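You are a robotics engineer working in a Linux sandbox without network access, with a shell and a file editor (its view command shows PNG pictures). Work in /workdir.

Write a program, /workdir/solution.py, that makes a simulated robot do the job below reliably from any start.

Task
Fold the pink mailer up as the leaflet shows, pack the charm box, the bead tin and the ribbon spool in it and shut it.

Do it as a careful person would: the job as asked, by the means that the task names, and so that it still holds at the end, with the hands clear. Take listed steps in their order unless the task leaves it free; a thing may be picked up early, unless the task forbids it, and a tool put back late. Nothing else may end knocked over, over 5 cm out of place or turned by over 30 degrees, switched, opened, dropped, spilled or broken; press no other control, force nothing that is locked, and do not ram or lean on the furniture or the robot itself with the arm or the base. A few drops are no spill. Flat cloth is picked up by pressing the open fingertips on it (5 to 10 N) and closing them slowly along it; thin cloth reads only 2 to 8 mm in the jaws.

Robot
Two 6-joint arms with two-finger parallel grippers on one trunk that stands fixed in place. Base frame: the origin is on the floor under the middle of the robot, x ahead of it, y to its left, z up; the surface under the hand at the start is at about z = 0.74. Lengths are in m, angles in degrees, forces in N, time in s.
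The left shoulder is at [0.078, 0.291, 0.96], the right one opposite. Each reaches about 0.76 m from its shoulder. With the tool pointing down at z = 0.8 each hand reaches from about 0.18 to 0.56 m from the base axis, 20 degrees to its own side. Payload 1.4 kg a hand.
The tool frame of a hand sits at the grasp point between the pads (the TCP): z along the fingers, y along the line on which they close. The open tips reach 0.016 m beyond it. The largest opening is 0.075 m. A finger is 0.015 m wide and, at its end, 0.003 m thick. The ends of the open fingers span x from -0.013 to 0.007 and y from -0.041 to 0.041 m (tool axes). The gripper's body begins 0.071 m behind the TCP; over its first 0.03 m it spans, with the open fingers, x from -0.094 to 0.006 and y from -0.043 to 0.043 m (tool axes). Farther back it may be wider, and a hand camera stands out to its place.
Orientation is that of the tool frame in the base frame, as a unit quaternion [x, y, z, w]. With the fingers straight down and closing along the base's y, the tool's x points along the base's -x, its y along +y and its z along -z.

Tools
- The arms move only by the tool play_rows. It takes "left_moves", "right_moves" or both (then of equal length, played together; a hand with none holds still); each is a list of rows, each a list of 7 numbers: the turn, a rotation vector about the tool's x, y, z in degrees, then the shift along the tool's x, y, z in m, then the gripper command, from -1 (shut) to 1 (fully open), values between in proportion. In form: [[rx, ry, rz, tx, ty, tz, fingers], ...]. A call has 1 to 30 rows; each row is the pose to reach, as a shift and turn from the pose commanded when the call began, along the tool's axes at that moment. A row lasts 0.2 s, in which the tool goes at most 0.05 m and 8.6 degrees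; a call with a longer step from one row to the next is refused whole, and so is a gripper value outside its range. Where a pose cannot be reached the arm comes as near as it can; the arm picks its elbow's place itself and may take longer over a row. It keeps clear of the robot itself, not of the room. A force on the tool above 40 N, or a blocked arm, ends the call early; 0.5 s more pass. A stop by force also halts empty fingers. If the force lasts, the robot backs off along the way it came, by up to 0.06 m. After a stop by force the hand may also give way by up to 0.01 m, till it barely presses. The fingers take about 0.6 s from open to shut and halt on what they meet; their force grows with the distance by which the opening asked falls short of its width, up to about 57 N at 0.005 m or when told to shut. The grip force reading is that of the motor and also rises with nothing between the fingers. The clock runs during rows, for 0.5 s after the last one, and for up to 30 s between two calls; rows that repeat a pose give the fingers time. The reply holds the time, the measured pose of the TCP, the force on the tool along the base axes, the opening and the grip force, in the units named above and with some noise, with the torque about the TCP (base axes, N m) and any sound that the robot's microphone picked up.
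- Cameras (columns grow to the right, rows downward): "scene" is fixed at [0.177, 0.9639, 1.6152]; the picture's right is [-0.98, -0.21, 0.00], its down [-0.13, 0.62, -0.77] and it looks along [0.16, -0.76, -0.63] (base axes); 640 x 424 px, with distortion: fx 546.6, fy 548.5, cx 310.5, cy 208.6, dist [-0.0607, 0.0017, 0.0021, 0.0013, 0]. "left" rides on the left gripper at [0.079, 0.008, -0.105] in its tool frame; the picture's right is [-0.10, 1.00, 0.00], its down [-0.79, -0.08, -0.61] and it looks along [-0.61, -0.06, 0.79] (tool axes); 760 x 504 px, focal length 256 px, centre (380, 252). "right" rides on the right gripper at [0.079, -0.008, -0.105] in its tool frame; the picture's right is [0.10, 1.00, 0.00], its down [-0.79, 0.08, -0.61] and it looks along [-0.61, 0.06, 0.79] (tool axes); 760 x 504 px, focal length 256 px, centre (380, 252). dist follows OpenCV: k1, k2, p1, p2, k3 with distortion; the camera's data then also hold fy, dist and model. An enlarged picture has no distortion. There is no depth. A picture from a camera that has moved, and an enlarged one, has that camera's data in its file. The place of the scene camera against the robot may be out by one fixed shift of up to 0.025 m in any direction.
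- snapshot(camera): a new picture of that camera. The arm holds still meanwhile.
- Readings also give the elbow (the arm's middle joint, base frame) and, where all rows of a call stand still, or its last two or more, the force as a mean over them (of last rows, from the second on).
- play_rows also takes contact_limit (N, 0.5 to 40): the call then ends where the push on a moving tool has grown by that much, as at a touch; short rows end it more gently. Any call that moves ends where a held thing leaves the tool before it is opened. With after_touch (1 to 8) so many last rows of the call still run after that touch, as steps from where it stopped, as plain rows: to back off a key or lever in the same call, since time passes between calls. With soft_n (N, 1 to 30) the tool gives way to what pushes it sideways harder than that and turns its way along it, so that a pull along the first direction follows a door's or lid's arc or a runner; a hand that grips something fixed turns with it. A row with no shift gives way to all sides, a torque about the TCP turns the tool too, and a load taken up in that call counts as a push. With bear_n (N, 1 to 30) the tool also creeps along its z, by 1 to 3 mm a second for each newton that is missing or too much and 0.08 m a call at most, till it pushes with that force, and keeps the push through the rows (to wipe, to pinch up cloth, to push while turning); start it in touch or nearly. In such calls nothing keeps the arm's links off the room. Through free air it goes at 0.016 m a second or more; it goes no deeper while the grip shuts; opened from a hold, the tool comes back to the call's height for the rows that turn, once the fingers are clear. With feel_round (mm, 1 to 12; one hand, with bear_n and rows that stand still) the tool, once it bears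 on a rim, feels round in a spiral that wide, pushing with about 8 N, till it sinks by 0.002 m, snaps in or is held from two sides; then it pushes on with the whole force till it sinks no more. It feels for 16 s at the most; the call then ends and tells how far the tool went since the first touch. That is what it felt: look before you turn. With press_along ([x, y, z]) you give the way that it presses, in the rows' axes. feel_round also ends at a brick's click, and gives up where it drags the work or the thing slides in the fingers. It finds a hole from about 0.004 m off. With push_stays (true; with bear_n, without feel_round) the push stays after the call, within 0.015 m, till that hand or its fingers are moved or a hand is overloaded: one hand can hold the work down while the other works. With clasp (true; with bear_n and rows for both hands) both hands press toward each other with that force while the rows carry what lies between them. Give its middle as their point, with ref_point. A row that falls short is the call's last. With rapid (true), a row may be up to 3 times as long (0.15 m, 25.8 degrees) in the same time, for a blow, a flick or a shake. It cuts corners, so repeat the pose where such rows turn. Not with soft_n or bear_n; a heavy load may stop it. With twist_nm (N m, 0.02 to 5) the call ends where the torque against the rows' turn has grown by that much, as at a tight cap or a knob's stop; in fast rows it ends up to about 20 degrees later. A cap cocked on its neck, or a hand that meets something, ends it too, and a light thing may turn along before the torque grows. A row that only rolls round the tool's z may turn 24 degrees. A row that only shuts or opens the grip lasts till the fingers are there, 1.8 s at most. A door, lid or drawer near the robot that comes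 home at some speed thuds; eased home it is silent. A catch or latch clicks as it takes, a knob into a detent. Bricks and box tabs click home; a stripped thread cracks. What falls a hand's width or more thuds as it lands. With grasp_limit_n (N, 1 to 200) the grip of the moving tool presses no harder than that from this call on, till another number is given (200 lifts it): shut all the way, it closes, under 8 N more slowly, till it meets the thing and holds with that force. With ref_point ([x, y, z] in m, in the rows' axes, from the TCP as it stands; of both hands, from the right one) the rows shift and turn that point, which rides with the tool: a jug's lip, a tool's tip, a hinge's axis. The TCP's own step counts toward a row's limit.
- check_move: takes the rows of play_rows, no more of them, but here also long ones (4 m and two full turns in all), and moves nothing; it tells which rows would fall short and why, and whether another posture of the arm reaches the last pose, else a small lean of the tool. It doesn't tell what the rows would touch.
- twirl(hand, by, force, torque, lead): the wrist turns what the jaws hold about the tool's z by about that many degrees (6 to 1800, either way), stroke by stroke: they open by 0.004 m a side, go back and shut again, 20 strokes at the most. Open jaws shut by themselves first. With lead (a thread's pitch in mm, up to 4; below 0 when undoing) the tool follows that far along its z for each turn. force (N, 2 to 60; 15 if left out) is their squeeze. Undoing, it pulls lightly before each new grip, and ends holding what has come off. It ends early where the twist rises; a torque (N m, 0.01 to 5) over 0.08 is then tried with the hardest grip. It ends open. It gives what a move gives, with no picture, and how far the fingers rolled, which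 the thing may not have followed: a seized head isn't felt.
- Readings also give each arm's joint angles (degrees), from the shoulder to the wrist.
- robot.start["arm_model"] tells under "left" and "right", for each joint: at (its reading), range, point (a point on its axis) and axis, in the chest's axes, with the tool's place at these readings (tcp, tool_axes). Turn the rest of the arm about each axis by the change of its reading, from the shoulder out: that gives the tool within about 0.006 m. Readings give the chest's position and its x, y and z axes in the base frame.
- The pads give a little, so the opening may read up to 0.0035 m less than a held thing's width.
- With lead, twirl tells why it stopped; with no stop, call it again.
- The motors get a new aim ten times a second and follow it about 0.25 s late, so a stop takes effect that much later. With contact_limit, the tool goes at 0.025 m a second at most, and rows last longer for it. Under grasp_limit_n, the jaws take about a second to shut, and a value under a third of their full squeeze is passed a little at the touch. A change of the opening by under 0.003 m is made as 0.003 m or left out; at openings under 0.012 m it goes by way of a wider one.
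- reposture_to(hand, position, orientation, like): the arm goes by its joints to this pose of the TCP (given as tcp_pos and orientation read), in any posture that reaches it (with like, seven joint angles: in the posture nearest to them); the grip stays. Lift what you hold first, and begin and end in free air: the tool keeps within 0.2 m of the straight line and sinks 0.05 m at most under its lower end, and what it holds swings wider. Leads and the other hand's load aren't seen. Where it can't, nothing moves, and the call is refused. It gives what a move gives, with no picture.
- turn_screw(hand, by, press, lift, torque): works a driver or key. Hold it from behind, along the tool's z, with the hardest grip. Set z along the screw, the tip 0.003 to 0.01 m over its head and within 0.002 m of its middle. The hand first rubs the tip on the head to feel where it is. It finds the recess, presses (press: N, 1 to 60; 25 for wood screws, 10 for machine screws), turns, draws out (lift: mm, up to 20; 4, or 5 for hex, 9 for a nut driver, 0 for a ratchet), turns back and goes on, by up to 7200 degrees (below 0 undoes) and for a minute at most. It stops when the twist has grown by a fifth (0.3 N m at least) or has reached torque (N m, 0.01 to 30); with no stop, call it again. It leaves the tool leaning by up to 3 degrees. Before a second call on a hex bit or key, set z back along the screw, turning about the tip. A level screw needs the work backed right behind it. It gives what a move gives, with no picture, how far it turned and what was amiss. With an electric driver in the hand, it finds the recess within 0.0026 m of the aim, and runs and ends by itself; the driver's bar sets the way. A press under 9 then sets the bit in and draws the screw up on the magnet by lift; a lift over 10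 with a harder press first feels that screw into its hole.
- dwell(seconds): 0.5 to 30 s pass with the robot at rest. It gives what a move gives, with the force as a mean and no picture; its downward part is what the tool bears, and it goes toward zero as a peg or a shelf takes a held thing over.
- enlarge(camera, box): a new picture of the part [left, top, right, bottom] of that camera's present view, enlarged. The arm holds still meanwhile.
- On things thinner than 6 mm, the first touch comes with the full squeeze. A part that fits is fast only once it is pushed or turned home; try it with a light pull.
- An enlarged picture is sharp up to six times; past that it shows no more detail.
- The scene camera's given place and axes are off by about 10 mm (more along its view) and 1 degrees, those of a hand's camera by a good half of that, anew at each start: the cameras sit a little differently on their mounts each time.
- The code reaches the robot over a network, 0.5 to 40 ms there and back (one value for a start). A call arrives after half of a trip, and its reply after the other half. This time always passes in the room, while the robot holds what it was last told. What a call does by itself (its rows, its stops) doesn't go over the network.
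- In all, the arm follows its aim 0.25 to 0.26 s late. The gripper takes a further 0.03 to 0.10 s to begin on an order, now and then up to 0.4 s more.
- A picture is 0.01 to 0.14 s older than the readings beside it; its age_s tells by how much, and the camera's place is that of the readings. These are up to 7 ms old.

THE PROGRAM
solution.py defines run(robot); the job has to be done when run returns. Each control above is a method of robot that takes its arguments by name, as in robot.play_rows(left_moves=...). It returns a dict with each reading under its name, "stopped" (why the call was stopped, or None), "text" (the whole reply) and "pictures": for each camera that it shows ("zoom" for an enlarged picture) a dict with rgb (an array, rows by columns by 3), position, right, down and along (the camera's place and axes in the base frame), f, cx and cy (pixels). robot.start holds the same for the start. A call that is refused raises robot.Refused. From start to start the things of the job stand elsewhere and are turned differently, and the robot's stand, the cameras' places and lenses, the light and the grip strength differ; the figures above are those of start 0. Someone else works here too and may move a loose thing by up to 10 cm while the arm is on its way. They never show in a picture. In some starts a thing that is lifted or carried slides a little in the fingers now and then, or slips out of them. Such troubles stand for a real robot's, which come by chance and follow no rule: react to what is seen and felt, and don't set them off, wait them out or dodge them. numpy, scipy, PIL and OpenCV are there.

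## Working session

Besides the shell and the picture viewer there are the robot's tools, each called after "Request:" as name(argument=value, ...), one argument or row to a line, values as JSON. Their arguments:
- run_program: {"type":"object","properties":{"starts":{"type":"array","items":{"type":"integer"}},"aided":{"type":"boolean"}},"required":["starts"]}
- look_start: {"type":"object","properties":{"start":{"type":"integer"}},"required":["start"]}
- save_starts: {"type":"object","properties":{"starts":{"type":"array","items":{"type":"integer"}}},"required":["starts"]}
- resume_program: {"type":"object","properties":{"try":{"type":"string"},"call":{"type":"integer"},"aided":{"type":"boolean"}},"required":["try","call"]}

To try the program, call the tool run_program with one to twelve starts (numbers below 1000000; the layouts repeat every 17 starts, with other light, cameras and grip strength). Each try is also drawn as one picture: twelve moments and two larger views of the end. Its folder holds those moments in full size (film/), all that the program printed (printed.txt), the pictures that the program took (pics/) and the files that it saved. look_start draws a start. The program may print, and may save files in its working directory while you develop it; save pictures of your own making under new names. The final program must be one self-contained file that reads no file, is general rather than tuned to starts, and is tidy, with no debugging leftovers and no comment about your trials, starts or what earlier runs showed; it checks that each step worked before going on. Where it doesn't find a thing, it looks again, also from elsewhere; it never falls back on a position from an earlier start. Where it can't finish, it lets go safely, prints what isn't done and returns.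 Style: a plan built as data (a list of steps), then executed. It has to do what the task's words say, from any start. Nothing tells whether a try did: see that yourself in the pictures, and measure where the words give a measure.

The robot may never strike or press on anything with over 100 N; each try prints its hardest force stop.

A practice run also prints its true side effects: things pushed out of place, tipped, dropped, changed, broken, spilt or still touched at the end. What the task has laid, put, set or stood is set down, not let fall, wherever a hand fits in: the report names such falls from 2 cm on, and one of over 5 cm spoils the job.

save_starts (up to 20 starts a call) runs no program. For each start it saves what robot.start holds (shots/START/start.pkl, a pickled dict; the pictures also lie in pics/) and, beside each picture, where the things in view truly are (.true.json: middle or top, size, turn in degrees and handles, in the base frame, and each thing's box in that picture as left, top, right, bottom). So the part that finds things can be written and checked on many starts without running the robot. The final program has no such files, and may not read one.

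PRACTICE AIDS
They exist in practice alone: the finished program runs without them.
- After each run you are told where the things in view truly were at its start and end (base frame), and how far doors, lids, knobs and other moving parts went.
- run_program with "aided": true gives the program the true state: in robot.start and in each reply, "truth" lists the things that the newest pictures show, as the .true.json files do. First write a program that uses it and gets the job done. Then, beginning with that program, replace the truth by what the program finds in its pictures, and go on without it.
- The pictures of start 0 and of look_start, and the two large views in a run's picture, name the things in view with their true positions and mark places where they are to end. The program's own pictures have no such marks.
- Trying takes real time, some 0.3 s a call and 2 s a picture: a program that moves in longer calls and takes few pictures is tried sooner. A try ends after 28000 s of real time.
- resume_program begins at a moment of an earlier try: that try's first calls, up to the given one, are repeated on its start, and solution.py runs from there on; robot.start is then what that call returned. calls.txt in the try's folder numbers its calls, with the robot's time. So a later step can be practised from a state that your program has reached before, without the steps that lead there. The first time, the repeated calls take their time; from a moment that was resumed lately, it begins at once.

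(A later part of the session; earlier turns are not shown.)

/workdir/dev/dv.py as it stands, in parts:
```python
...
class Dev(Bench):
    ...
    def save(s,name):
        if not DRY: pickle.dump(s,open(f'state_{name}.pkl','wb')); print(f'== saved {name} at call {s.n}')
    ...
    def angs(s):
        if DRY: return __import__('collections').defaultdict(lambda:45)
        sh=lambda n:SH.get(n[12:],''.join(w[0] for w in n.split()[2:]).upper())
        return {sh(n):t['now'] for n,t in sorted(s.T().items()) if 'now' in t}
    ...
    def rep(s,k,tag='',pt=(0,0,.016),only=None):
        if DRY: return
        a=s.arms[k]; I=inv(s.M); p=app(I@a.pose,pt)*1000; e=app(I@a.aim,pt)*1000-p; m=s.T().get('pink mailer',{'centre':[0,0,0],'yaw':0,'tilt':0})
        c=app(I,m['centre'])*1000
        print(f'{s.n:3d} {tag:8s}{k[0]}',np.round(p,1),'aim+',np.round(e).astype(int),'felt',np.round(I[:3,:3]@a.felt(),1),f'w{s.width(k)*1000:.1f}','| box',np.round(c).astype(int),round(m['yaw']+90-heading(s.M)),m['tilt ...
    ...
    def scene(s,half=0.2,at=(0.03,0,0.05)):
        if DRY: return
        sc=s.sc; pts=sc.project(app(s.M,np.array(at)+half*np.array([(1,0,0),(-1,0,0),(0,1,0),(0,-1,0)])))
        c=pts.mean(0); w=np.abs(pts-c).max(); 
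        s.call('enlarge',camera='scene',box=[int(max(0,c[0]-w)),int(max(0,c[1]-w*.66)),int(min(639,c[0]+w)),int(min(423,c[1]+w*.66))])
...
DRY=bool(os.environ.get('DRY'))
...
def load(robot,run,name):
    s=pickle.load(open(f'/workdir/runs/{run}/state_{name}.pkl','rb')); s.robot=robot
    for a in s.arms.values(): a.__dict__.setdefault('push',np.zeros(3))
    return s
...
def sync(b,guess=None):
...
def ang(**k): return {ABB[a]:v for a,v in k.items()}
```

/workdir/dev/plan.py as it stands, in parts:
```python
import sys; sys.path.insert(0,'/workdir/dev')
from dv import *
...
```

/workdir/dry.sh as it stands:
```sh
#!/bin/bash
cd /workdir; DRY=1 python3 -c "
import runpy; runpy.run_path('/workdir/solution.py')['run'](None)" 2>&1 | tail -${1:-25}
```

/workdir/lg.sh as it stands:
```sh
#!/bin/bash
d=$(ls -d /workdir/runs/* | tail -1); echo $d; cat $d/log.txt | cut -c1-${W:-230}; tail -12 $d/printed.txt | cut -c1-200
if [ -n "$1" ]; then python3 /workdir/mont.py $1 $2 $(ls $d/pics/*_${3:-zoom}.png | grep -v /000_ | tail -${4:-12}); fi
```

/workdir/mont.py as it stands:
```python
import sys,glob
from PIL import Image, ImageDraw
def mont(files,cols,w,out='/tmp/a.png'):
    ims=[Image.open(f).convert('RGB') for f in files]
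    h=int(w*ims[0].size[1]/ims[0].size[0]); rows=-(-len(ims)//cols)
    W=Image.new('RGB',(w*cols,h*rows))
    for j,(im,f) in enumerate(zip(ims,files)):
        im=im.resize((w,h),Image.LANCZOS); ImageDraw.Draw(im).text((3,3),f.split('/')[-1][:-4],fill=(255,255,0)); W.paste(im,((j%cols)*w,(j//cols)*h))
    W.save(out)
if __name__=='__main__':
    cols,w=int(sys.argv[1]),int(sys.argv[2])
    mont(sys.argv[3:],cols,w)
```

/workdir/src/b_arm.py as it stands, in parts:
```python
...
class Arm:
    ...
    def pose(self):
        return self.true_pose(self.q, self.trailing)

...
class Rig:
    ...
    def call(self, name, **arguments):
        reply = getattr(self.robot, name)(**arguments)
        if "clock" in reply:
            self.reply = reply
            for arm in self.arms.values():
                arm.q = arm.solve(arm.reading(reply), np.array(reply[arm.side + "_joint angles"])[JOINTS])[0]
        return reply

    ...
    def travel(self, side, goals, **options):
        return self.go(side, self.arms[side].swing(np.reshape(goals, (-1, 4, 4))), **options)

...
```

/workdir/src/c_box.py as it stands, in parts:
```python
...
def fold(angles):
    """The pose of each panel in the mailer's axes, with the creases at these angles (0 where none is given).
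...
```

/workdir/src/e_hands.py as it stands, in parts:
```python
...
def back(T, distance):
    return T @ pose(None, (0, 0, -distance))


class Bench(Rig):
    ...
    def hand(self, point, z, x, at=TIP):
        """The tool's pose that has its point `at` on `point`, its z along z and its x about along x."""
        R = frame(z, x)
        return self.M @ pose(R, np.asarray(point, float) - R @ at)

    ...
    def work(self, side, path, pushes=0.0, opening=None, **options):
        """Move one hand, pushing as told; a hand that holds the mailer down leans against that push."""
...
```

```bash
cd /workdir && cat >> dev/ex.py <<'EOF'
def st(b,s,tag,at=TIP):
    b.rep(s,tag,at,only=()); A=b.angs(); DRY or print("      ",{k:A.get(k) for k in("LID","TF","LLW","RLW","FW","BW")})
def prop(b,force=12):
    z=np.array([sin(38)*cos(22),-cos(38)*cos(22),-sin(22)]); H=lambda p:b.hand(p,z,(-cos(38),-sin(38),0),(-.007,0,.016)); u=-.02
    b.go('left',[H((u-.02,.13,.085)),H((u-.008,.1,.078)),H((u-.006,.068,.073))],opening=0,step=.02); b.go('left',H((u,.068,.068)),-3*Z,step=.01); b.go('left',H((u,.068,.066)),-force*Z); b.holder='left',force; st(b,'left','prop')
def vee(b,lid,th,p,w,r=.04):
    P=fold({**b.angles,**ang(LID=lid,TF=th)})['tuck flap']
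    return b.hand(app(P,(r,0,-.0015)),(cos(p),0,-sin(p)),-Y,(0,w/2,.016)),P[:3,2]
EOF
cat > solution.py <<'EOF'
import sys,time; sys.path.insert(0,'/workdir/dev')
from ex import *
@guarded
def run(robot):
    b=load(robot,'070_start3','engaged'); b.call('dwell',seconds=0.5); sync(b,ang(LID=32)); s='right'
    prop(b); w=.06; at=(0,w/2,.016)
    b.go(s,pose(None,b.vec((0.02,-.04,.05)))@b.arms[s].aim)
    T=vee(b,32,0,70,w)[0]; b.travel(s,[pose(None,b.vec((-.05,-.15,.04)))@T,pose(None,b.vec((0,0,.04)))@T],opening=w); st(b,s,'over',at); b.save('over')
    for lid,th,p,f in ((34,0,75,1),(38,5,78,2.5),(39,20,80,3.5),(39,40,80,4),(39,60,80,4.5),(39,80,80,5),(39,100,80,5),(39,115,82,5)):
        T,n=vee(b,lid,th,p,w); b.work(s,T,f*n,step=.015); st(b,s,f'{th}',at)
    b.rep('left','prop',only=()); b.save('folded'); b.scene()
    b.go(s,[vee(b,39,90,80,w)[0],vee(b,39,60,80,w)[0],back(vee(b,39,50,75,w)[0],.04)],step=.02); st(b,s,'free',at)
EOF
./dry.sh
```

```text
   dry 609 line [6] roomR:3@0r0
   dry 611 line [6] roomR:3@0r0
   dry 613 line [6] roomR:3@0r0
```

Request:
resume_program(
  try="070_start3",
  call=606,
  aided=true,
)

```text
start 3: the program ran to its end; ended at 593 s after 30 calls; force stops 0; side effects: order box left roll is still touched; picture: runs/074_start3/film.png
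truly, at the start (base frame, m): pink mailer middle [0.344, -0.135, 0.741], turned -83.0 degrees; charm box middle [0.335, 0.172, 0.752], turned -99.0 degrees; pink mailer inside top [0.348, -0.134, 0.743], turned -83.0 degrees; bead tin middle [0.422, 0.152, 0.752], turned -113.0 degrees; ribbon spool middle [0.51, 0.132, 0.752], turned -88.0 degrees; pink mailer front wall middle [0.255, -0.146, 0.741], turned to 0.0 degrees (shut 90.0, open 0.0); order tray middle [0.422, 0.152, 0.744], turned -103.0 degrees; pink mailer left outer wall middle [0.329, -0.01, 0.741], turned to -0.0 degrees (shut 90.0, open 0.0); pink mailer left front ear middle [0.242, -0.03, 0.741], turned to -0.0 degrees (shut 90.0, open 0.0); pink mailer back wall middle [0.434, -0.123, 0.741], turned to -0.0 degrees (shut 90.0, open 0.0); pink mailer left inner wall middle [0.321, 0.058, 0.741], turned to 0.0 degrees (shut 90.0, open 0.0); pink mailer right outer wall middle [0.36, -0.259, 0.741], turned to -0.0 degrees (shut 90.0, open 0.0); pink mailer right front ear middle [0.27, -0.261, 0.741], turned to -0.0 degrees (shut 90.0, open 0.0); pink mailer left wall top middle [0.325, 0.024, 0.741], turned to 0.0 degrees (shut 90.0, open 0.0); pink mailer left back ear middle [0.419, -0.008, 0.741], turned to 0.0 degrees (shut 90.0, open 0.0); pink mailer right back ear middle [0.447, -0.239, 0.741], turned to 0.0 degrees (shut 90.0, open 0.0)
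truly, at the end (base frame, m): pink mailer middle [0.48, -0.062, 0.742], turned -90.0 degrees; charm box middle [0.335, 0.172, 0.752], turned -99.0 degrees; pink mailer inside top [0.484, -0.062, 0.743], turned -90.0 degrees; bead tin middle [0.422, 0.152, 0.752], turned -113.0 degrees; ribbon spool middle [0.51, 0.132, 0.752], turned -88.0 degrees; pink mailer tuck flap middle [0.47, -0.061, 0.928], turned to 1.1 degrees (shut 90.0, open 0.0); pink mailer left front ear middle [0.448, 0.029, 0.772], turned to 89.5 degrees (shut 90.0, open 0.0); pink mailer left wall top middle [0.481, 0.029, 0.804], turned to 94.9 degrees (shut 90.0, open 0.0); pink mailer left inner wall middle [0.481, 0.025, 0.773], turned to 85.5 degrees (shut 90.0, open 0.0); pink mailer left outer wall middle [0.481, 0.032, 0.773], turned to 89.6 degrees (shut 90.0, open 0.0); pink mailer left lid wing middle [0.493, 0.023, 0.843], turned to 83.2 degrees (shut 90.0, open 0.0); pink mailer left back ear middle [0.515, 0.028, 0.772], turned to 89.5 degrees (shut 90.0, open 0.0); pink mailer front wall middle [0.421, -0.061, 0.773], turned to 89.5 degrees (shut 90.0, open 0.0); pink mailer lid middle [0.512, -0.062, 0.855], turned to 31.1 degrees (shut 90.0, open 0.0); pink mailer back wall middle [0.54, -0.062, 0.773], turned to 88.7 degrees (shut 90.0, open 0.0); pink mailer right lid wing middle [0.491, -0.146, 0.844], turned to 84.6 degrees (shut 90.0, open 0.0)
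truly, parts that move: pink mailer front wall turns from 90 (shut) to 0 (open) degrees: 0 at the start, 0 to 89.5 on the way, 89.5 at the end; pink mailer left outer wall turns from 90 (shut) to 0 (open) degrees: -0 at the start, -0 to 90 on the way, 89.6 at the end; pink mailer left front ear turns from 90 (shut) to 0 (open) degrees: -0 at the start, -0 to 89.7 on the way, 89.5 at the end; pink mailer back wall turns from 90 (shut) to 0 (open) degrees: -0 at the start, -0 to 88.7 on the way, 88.7 at the end; pink mailer left inner wall turns from 90 (shut) to 0 (open) degrees: 0 at the start, 0 to 97.8 on the way, 85.5 at the end; pink mailer right outer wall turns from 90 (shut) to 0 (open) degrees: -0 at the start, -0 to 89.6 on the way, 89.6 at the end; pink mailer right front ear turns from 90 (shut) to 0 (open) degrees: -0 at the start, -0 to 89.5 on the way, 89.5 at the end; pink mailer left wall top turns from 90 (shut) to 0 (open) degrees: 0 at the start, 0 to 94.9 on the way, 94.9 at the end
```

```bash
cd /workdir && ./lg.sh 1 800
```

```text
/workdir/runs/074_start3
613 prop    l [-30.5 63.8 58.2] aim+ [5 0 8] felt [-0 0.5 -10.5] w0.0 | box [6 4 1] 0 0 
       {'LID': 32.2, 'TF': -1.3, 'LLW': 86.3, 'RLW': 85.5, 'FW': 89.5, 'BW': None}
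617 over    r [-21.1 -0.6 231.9] aim+ [-1 1 2] felt [-0.3 -0.2 0.5] w60.2 | box [6 4 1] 0 0 
       {'LID': 31.5, 'TF': -1.3, 'LLW': 86.5, 'RLW': 85.3, 'FW': 89.5, 'BW': None}
== saved over at call 617
619 0       r [-38.4 2.1 201.2] aim+ [12 -2 -10] felt [2.8 -0.1 -4.6] w60.2 | box [6 4 1] 0 0 
       {'LID': 34.2, 'TF': 5.7, 'LLW': 86.2, 'RLW': 86.2, 'FW': 89.5, 'BW': None}
621 5       r [-61.7 0.8 180.2] aim+ [24 -1 2] felt [2 -0.5 -1.1] w60.2 | box [7 4 1] 0 0 
       {'LID': 44.9, 'TF': 6.2, 'LLW': 87.9, 'RLW': 87.9, 'FW': 89.5, 'BW': None}
623 20      r [-64.9 -0.3 162.9] aim+ [19 0 10] felt [0.8 -0.4 -0.8] w60.2 | box [7 4 1] 0 0 
       {'LID': 44.7, 'TF': 0.3, 'LLW': 88.0, 'RLW': 87.9, 'FW': 89.5, 'BW': None}
625 40      r [-65.9 0.2 141.6] aim+ [14 0 18] felt [0.8 -0.3 1.1] w60.2 | box [7 4 1] 0 0 
       {'LID': 44.3, 'TF': 0.3, 'LLW': 87.9, 'RLW': 87.9, 'FW': 89.5, 'BW': None}
627 60      r [-58.5 2.5 130.8] aim+ [6 -3 15] felt [0.7 -0.7 0.4] w60.2 | box [7 4 1] 0 0 
       {'LID': 44.1, 'TF': 0.3, 'LLW': 87.9, 'RLW': 87.9, 'FW': 89.5, 'BW': None}
629 80      r [-43.3 4 121.9] aim+ [-5 -4 11] felt [0.8 -0.3 0.3] w60.2 | box [7 4 1] 0 0 
       {'LID': 35.0, 'TF': 0.4, 'LLW': 86.0, 'RLW': 86.5, 'FW': 89.5, 'BW': None}
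631 100     r [-29.2 4.8 126.5] aim+ [-11 -5 -5] felt [2.5 -0.2 -2.9] w60.2 | box [7 4 2] 0 0 
       {'LID': 32.1, 'TF': 0.1, 'LLW': 84.9, 'RLW': 85.2, 'FW': 89.5, 'BW': None}
633 115     r [-9.7 6 134] aim+ [-21 -6 -18] felt [2.6 -0.1 -4.8] w60.2 | box [7 4 1] 0 0 
       {'LID': 26.2, 'TF': 0.1, 'LLW': 80.5, 'RLW': 82.4, 'FW': 89.5, 'BW': None}
633 prop    l [-31.3 62.4 57.7] aim+ [5 1 8] felt [-1.2 -0.2 -10.4] w0.0 | box [7 4 1] 0 0 
== saved folded at call 633
636 free    r [-64.6 -2.6 189.3] aim+ [2 2 2] felt [0.6 0.4 0] w60.2 | box [5 3 2] 0 0 
       {'LID': 31.1, 'TF': 1.1, 'LLW': 83.2, 'RLW': 84.6, 'FW': 89.5, 'BW': 88.7}
```

```bash
cd /workdir; wc -l src/*.py dev/*.py; cat solution.py; cat dry.sh lg.sh; ls runs | tail -5
```

```text
  100 src/a_geom.py
  234 src/b_arm.py
   54 src/c_box.py
   96 src/c_vision.py
  105 src/d_blank.py
  107 src/e_hands.py
   72 dev/bot.py
  106 dev/dv.py
  154 dev/ex.py
   22 dev/fit_body.py
   33 dev/fit_body2.py
   23 dev/fit_body3.py
   42 dev/fit_body4.py
   52 dev/kin.py
   23 dev/layouts.py
   45 dev/pin.py
  134 dev/plan.py
   56 dev/vis0.py
 1458 total
import sys,time; sys.path.insert(0,'/workdir/dev')
from ex import *
@guarded
def run(robot):
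    b=load(robot,'070_start3','engaged'); b.call('dwell',seconds=0.5); sync(b,ang(LID=32)); s='right'
    prop(b); w=.06; at=(0,w/2,.016)
    b.go(s,pose(None,b.vec((0.02,-.04,.05)))@b.arms[s].aim)
    T=vee(b,32,0,70,w)[0]; b.travel(s,[pose(None,b.vec((-.05,-.15,.04)))@T,pose(None,b.vec((0,0,.04)))@T],opening=w); st(b,s,'over',at); b.save('over')
    for lid,th,p,f in ((34,0,75,1),(38,5,78,2.5),(39,20,80,3.5),(39,40,80,4),(39,60,80,4.5),(39,80,80,5),(39,100,80,5),(39,115,82,5)):
        T,n=vee(b,lid,th,p,w); b.work(s,T,f*n,step=.015); st(b,s,f'{th}',at)
    b.rep('left','prop',only=()); b.save('folded'); b.scene()
    b.go(s,[vee(b,39,90,80,w)[0],vee(b,39,60,80,w)[0],back(vee(b,39,50,75,w)[0],.04)],step=.02); st(b,s,'free',at)
#!/bin/bash
cd /workdir; DRY=1 python3 -c "
import runpy; runpy.run_path('/workdir/solution.py')['run'](None)" 2>&1 | tail -${1:-25}
#!/bin/bash
d=$(ls -d /workdir/runs/* | tail -1); echo $d; cat $d/log.txt | cut -c1-${W:-230}; tail -12 $d/printed.txt | cut -c1-200
if [ -n "$1" ]; then python3 /workdir/mont.py $1 $2 $(ls $d/pics/*_${3:-zoom}.png | grep -v /000_ | tail -${4:-12}); fi
070_start3
071_start3
072_start3
073_start3
074_start3
```

```bash
cd /workdir; cat src/a_geom.py src/b_arm.py src/c_box.py
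```

```text
import cv2
import numpy as np
from scipy.ndimage import map_coordinates
from scipy.optimize import least_squares
from scipy.spatial.transform import Rotation

SIDES = ("left", "right")
TABLE = 0.740
X, Y, Z = np.eye(3)


class Trouble(Exception):
    """A step did not come out as it should."""


# ---------------------------------------------------------------- geometry

def unit(v):
    v = np.asarray(v, float)
    return v / np.linalg.norm(v)


def sin(degrees):
    return np.sin(np.radians(degrees))


def cos(degrees):
    return np.cos(np.radians(degrees))


def pose(R=None, p=(0, 0, 0)):
    T = np.eye(4)
    if R is not None:
        T[:3, :3] = R
    T[:3, 3] = p
    return T


def inv(T):
    return pose(T[:3, :3].T, -T[:3, :3].T @ T[:3, 3])


def app(T, points):
    return np.asarray(points, float) @ T[:3, :3].T + T[:3, 3]


def app_each(poses, point):
    return (np.asarray(poses) @ np.r_[point, 1])[:, :3]


def rot(axis, degrees):
    x, y, z = unit(axis)
    K = np.array([[0, -z, y], [z, 0, -x], [-y, x, 0]])
    return np.eye(3) + sin(degrees) * K + (1 - cos(degrees)) * K @ K


def about(point, axis, degrees):
    R = rot(axis, degrees)
    return pose(R, point - R @ np.asarray(point, float))


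def rotvec(R):
    return Rotation.from_matrix(R).as_rotvec()


def nudge(v):
    """The pose of a turn v[:3] (degrees) and a shift v[3:] (mm)."""
    return pose(Rotation.from_rotvec(v[:3], degrees=True).as_matrix(), np.asarray(v[3:]) / 1000)


def frame(z, x):
    """Axes with the given z, and an x as near the given one as may be."""
    z, x = unit(z), np.asarray(x, float)
    x = unit(x - z * (x @ z))
    return np.column_stack([x, np.cross(z, x), z])


def between(A, B, t):
    turn = Rotation.from_rotvec(t * rotvec(A[:3, :3].T @ B[:3, :3])).as_matrix()
    return pose(A[:3, :3] @ turn, A[:3, 3] + t * (B[:3, 3] - A[:3, 3]))


def apart(A, B):
    """Distance and angle between two poses."""
    return np.linalg.norm(A[:3, 3] - B[:3, 3]), np.degrees(np.linalg.norm(rotvec(A[:3, :3].T @ B[:3, :3])))


def on_table(x, y, yaw):
    return pose(rot(Z, yaw), (x, y, TABLE))


def heading(T):
    return np.degrees(np.arctan2(T[1, 0], T[0, 0]))


def downward(p, yaw=0.0, pitch=0.0, roll=0.0):
    """A tool pose with the fingers down, then leant forward (pitch) and to the left (roll), and turned."""
    return pose(rot(Z, yaw) @ rot(Y, -pitch) @ rot(X, roll) @ frame(-Z, -X), p)


# ---------------------------------------------------------------- arms

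JOINTS = [0, 1, 3, 4, 5, 6]
WRIST = (-0.044, 0, -0.167)
JOINT_LAG = np.array([0.2, 0.75, 0.55, 0.45, 0.45, 0.38])   # degrees by which friction holds each joint back
STIFFNESS = np.array([80, 80, 80, 10, 10, 10])              # N m per radian
MOST_GIVE = (0.114, 18.5)                                   # with more than this (m, degrees) an arm counts as blocked
BACKLASH = np.array([0.16, 0.03, 0.0, 0.0, 0.0, 0.05])      # degrees by which each link trails its motor
# Expected spread of what is calibrated: camera mount, arm base, joint zeros, sag per N m.
SPREAD = np.array([0.8, 0.8, 0.8, 8, 8, 14, 0.3, 0.3, 0.3, 5, 5, 3, 1, 1, 1.5, 2, 1.5, 1, 0.1, 0.15, 0.4, 0.4])


class Arm:
    """Kinematics of one arm, with the difference between where it reads and where it truly is."""

    contact = (0, 0, 0.016)   # the point of the tool that pushes

    def __init__(self, start, side):
        model = start["arm_model"][side]
        chest = pose(None, (0, 0, start["chest position"][2]))
        self.side = side
        self.rest = np.array(model["at"])[JOINTS]
        self.limits = np.array(model["range"])[JOINTS]
        self.points = app(chest, np.array(model["point"])[JOINTS])
        self.axes = np.array([unit(a) for a in np.array(model["axis"])[JOINTS]])
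        self.tool = pose(frame(model["tool_axes"][2], model["tool_axes"][0]), app(chest, model["tcp"]))
        self.command = self.reading(start)
        self.given_mount = inv(self.command) @ Picture(start["pictures"][side]).pose
        self.q = self.wanted = self.solve(self.command, self.rest)[0]
        self.lead = np.zeros(6)
        self.push = np.zeros(3)
        self.trailing = np.zeros(6)
        self.opening = start[side + "_gripper_width"]
        self.calibrate(np.zeros(len(SPREAD)))

    def calibrate(self, values):
        self.values = values
        self.mount = self.given_mount @ nudge(values[:6])
        self.base = pose(None, self.points[0]) @ nudge(values[6:12]) @ pose(None, -self.points[0])
        self.zeros = values[12:18]
        self.sag = np.r_[0, values[18:22], 0]

    def reading(self, reply):
        return pose(Rotation.from_quat(reply[self.side + "_orientation"]).as_matrix(), reply[self.side + "_tcp_pos"])

    def chain(self, q):
        """The tool's pose, and a point and the direction of each joint's axis."""
        T, points, axes = np.eye(4), [], []
        for point, axis, turn in zip(self.points, self.axes, q - self.rest):
            points.append(app(T, point))
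            axes.append(T[:3, :3] @ axis)
            T = T @ about(point, axis, turn)
        return T @ self.tool, np.array(points), np.array(axes)

    def solve(self, T, q):
        """Joint angles near q that read as the pose T, and by how much they miss it."""
        q = np.array(q, float)
        for _ in range(30):
            now, points, axes = self.chain(q)
            miss = np.r_[T[:3, 3] - now[:3, 3], 0.2 * rotvec(T[:3, :3] @ now[:3, :3].T)]
            if np.linalg.norm(miss) < 2e-5:
                break
            J = np.vstack([np.cross(axes, now[:3, 3] - points).T, 0.2 * axes.T])
            step = np.linalg.solve(J.T @ J + 1e-5 * np.eye(6), J.T @ miss)
            q += np.degrees(step * min(1, 0.4 / np.abs(step).max()))
            q[2] = np.clip(q[2], 1, 178)
        return q, np.linalg.norm(miss)

    def weight(self, q):
        """The torque that the links' weight puts on each joint."""
        T, points, axes = self.chain(q)
        middles = np.vstack([(points[1:4] + points[2:5]) / 2, app(T, [(-0.044, 0, -0.15), (-0.035, 0, -0.085)])])
        pull = np.outer([1.4, 1.0, 0.45, 0.4, 0.7], -9.8 * Z)
        torques = np.einsum("jlk,jk->jl", np.cross(middles[None] - points[:, None], pull[None]), axes)
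        return (torques * np.triu(np.ones((6, 5)), -1)).sum(1)

    def true_pose(self, q, trailing=0.0, weight=None):
        weight = self.weight(q) if weight is None else weight
        return self.base @ self.chain(q + self.zeros + self.sag * weight - BACKLASH * trailing)[0]

    def joints_for(self, T, near):
        """The readings at which the tool truly has the pose T, and the degrees left to the nearest joint stop."""
        q, miss = self.solve(inv(self.base) @ T, near + self.zeros)
        q = q - self.zeros - self.sag * self.weight(q)
        room = np.minimum(q - self.limits[:, 0], self.limits[:, 1] - q)
        room[2] -= 15
        return q, (room.min() if miss < 1e-3 else -90.0)

    def give(self, q, force):
        """The degrees by which the joints give way when the fingertips push with this force."""
        T, points, axes = self.chain(q)
        return np.degrees(np.cross(axes, app(T, self.contact) - points) @ force / STIFFNESS)

    def felt(self):
        """The force with which the fingertips push, as the joints' give tells it."""
        T, points, axes = self.chain(self.q)
        levers = np.cross(axes, app(T, self.contact) - points) / (STIFFNESS * JOINT_LAG)[:, None]
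        return self.push + np.linalg.lstsq(levers, np.radians(self.wanted - self.q) / JOINT_LAG, rcond=None)[0]

    def posture(self, T):
        bearing = np.degrees(np.arctan2(*(app(T, WRIST)[:2] - self.points[0, :2])[::-1]))
        return self.joints_for(T, np.array([bearing * self.axes[0, 2], 30, 100, 50, 90, 0]))

    def room(self, T):
        return self.posture(T)[1]

    def swing(self, goals):
        """Poses on the way to each goal in turn along which the joints turn evenly."""
        path, q = [], self.wanted
        for goal in goals:
            before, q = q, self.posture(goal)[0]
            count = int(np.abs(q - before).max() / 12) + 1
            path += [self.true_pose(before + (q - before) * k / count) for k in range(1, count)] + [goal]
        return path

    @property
    def pose(self):
        return self.true_pose(self.q, self.trailing)

    @property
    def aim(self):
        return self.true_pose(self.wanted)


class Rig:
    """The robot, moved in true poses of the tools."""

    def __init__(self, robot):
        self.robot = robot
        self.reply = robot.start
        self.arms = {side: Arm(robot.start, side) for side in SIDES}

    def call(self, name, **arguments):
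        reply = getattr(self.robot, name)(**arguments)
        if "clock" in reply:
            self.reply = reply
            for arm in self.arms.values():
                arm.q = arm.solve(arm.reading(reply), np.array(reply[arm.side + "_joint angles"])[JOINTS])[0]
        return reply

    def force(self, side):
        return np.array(self.reply.get(side + "_mean force", self.reply[side + "_contact_force"]))

    def width(self, side):
        return self.reply[side + "_gripper_width"]

    def plan_rows(self, arm, path, pushes, step):
        """For each row on the way through the poses of path: joints wanted, their lead, the push and the command."""
        rows, last, q, lead, pushed, command = [], arm.aim, arm.wanted, arm.lead, arm.push, arm.command
        for goal, push in zip(path, np.broadcast_to(pushes, (len(path), 3))):
            distance, angle = apart(last, goal)
            change = np.linalg.norm(push - pushed)
            count = int(np.ceil(max((distance + 0.002 * change) / step, (angle + change) / min(6.0, 400 * step), 1e-3)))
            for t in np.arange(1, count + 1) / count:
                new, room = arm.joints_for(between(last, goal, t), q)
                if room < -6:
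                    raise Trouble(f"the {arm.side} hand cannot reach {np.round(goal[:3, 3], 3)}")
                force = pushed + t * (push - pushed)
                lead = np.clip(lead + 2 * (new - q), -JOINT_LAG, JOINT_LAG)
                q = new
                force = force / max(1, *np.divide(apart(arm.chain(q)[0], arm.chain(q + arm.give(q, force))[0]), MOST_GIVE))
                before, command = command, arm.chain(q + lead + arm.give(q, force))[0]
                parts = int(max(np.divide(apart(before, command), (0.045, 8)))) + 1
                rows += [(q, lead, force, between(before, command, (k + 1) / parts)) for k in range(parts)]
            last, pushed = goal, push
        return rows

    def move(self, paths, pushes=None, step=0.03, opening=None, linger=0, **options):
        """Take the hands along their paths (side: poses), pushing as told (side: forces). Tells if it was stopped."""
        plans = {side: self.plan_rows(self.arms[side], np.reshape(path, (-1, 4, 4)), (pushes or {}).get(side, 0.0), step)
                 for side, path in paths.items()}
        count = max(map(len, plans.values())) + linger
        for side, plan in plans.items():
            plan += plan[-1:] * (count - len(plan))
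            if opening is not None:
                self.arms[side].opening = opening
        for first in range(0, count, 30):
            parts = {side: plan[first:first + 30] for side, plan in plans.items()}
            moves = {side + "_moves": self.as_rows(self.arms[side], part) for side, part in parts.items()}
            check = self.call("check_move", **moves)["text"]
            if "fall short" in check:
                raise Trouble(check)
            stopped = self.call("play_rows", **moves, **options)["stopped"]
            for side, part in parts.items():
                self.note_command(self.arms[side], part, stopped)
            if stopped:
                return True
        return False

    @staticmethod
    def as_rows(arm, part):
        fingers = float(np.clip(arm.opening / 0.0375 - 1, -1, 1))
        steps = [inv(arm.command) @ row[-1] for row in part]
        return [[*np.degrees(rotvec(T[:3, :3])).tolist(), *T[:3, 3].tolist(), fingers] for T in steps]

    def note_command(self, arm, part, stopped):
        """After a stop the command lies on the rows' line, as far along as the tool got."""
        if stopped:
            commands = [arm.command] + [row[-1] for row in part]
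            line = [between(a, b, t) for a, b in zip(commands, commands[1:]) for t in np.linspace(0, 1, 21)]
            here = arm.reading(self.reply)
            arm.command = min(line, key=lambda T: np.dot(apart(T, here), (1, 0.002)))
            if "the measured one" in self.reply["text"]:
                arm.command = here
            arm.wanted, arm.lead, arm.push = arm.solve(arm.command, arm.q)[0], np.zeros(6), np.zeros(3)
        else:
            arm.wanted, arm.lead, arm.push, arm.command = part[-1]
        arm.trailing = arm.lead / JOINT_LAG

    def go(self, side, path, push=0.0, **options):
        return self.move({side: path}, {side: push}, **options)

    def travel(self, side, goals, **options):
        return self.go(side, self.arms[side].swing(np.reshape(goals, (-1, 4, 4))), **options)

    def shift(self, side, by, **options):
        return self.go(side, pose(None, by) @ self.arms[side].aim, **options)

    def fingers(self, side, opening, **options):
        arm = self.arms[side]
        self.go(side, arm.aim, arm.push, opening=opening, linger=2, **options)
        return self.width(side)

    def look(self, side, box=None):
        """A picture from a hand's camera, with the calibrated pose of that camera."""
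        if box is None:
            picture = Picture(self.call("snapshot", camera=side)["pictures"][side])
        else:
            picture = Picture(self.call("enlarge", camera=side, box=box)["pictures"]["zoom"])
        arm = self.arms[side]
        picture.pose = arm.pose @ arm.mount
        return picture


# ---------------------------------------------------------------- the mailer
# Its axes: origin on the table under the middle of its floor, x from the front wall to the lid, y to the left.

CARD = 0.003
SIGN = {"left": 1, "right": -1}


def mirrored(half):
    return half + [(x, -y) for x, y in half[::-1]]


def make_panels():
    """For each panel: its parent, its crease, and its corners in the flat blank, counter-clockwise."""
    table = [("floor", None, (0, 0), (1, 0), mirrored([(59, 93.3), (-59, 93.3)])),
             ("front wall", "floor", (-59, 0), (-1, 0), mirrored([(-59, 90), (-120.8, 90)])),
             ("back wall", "floor", (59, 0), (1, 0), mirrored([(121.5, 90), (59, 90)])),
             ("lid", "back wall", (122.2, 0), (1, 0), mirrored([(234, 82.3), (122.2, 82.3)])),
             ("tuck flap", "lid", (234, 0), (1, 0), mirrored([(291, 56.8), (286, 69), (272.2, 76.7), (234, 76.7)]))]
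    ear = [(61.4, 90), (118.7, 90), (116.8, 118.5), (103, 143.4), (65.4, 143.4)]
    for side, s in SIGN.items():
        for name, parent, crease, corners in (
                ("front ear", "front wall", (-90, 90), [(-x, y) for x, y in ear[::-1]]),
                ("back ear", "back wall", (90, 90), ear),
                ("outer wall", "floor", (0, 93.3), [(-59.8, 93.3), (59.8, 93.3), (59.8, 156.3), (-59.8, 156.3)]),
                ("wall top", side + " outer wall", (0, 156.3), [(-56, 156.3), (56, 156.3), (56, 163.3), (-56, 163.3)]),
                ("inner wall", side + " wall top", (0, 163.3), [(-55.6, 163.3), (55.6, 163.3), (52.8, 222.3), (-52.8, 222.3)]),
                ("lid wing", "lid", (175, 82.3), [(122.5, 82.3), (227.6, 82.3), (209.4, 134.7), (171.4, 134.7), (153.2, 123.5),
                                                  (137.6, 110.4), (127.2, 96.8)])):
            table.append((f"{side} {name}", parent, (crease[0], s * crease[1]), (0, s), [(x, s * y) for x, y in corners[::s]]))
    return {name: Panel(parent, crease, out, corners) for name, parent, crease, out, corners in table}


class Panel:
    """Its own axes: origin in the middle of its crease, x away from the crease, z out of its inner face."""

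    def __init__(self, parent, crease, out, corners):
        self.parent = parent
        self.flat = pose(frame(Z, (*out, 0)), (*np.divide(crease, 1000), CARD / 2))
        self.corners = app(inv(self.flat), np.c_[np.divide(corners, 1000), np.full(len(corners), CARD / 2)])


PANELS = make_panels()


def fold(angles):
    """The pose of each panel in the mailer's axes, with the creases at these angles (0 where none is given).
    The angle "tipped" is that by which the whole has tipped over the crease of its back wall."""
    poses, moved = {}, {None: about(PANELS["back wall"].flat[:3, 3], Y, angles.get("tipped", 0.0))}
    for name, panel in PANELS.items():
        poses[name] = moved[panel.parent] @ panel.flat @ pose(rot(Y, -angles.get(name, 0.0)))
        moved[name] = poses[name] @ inv(panel.flat)
    return poses
```

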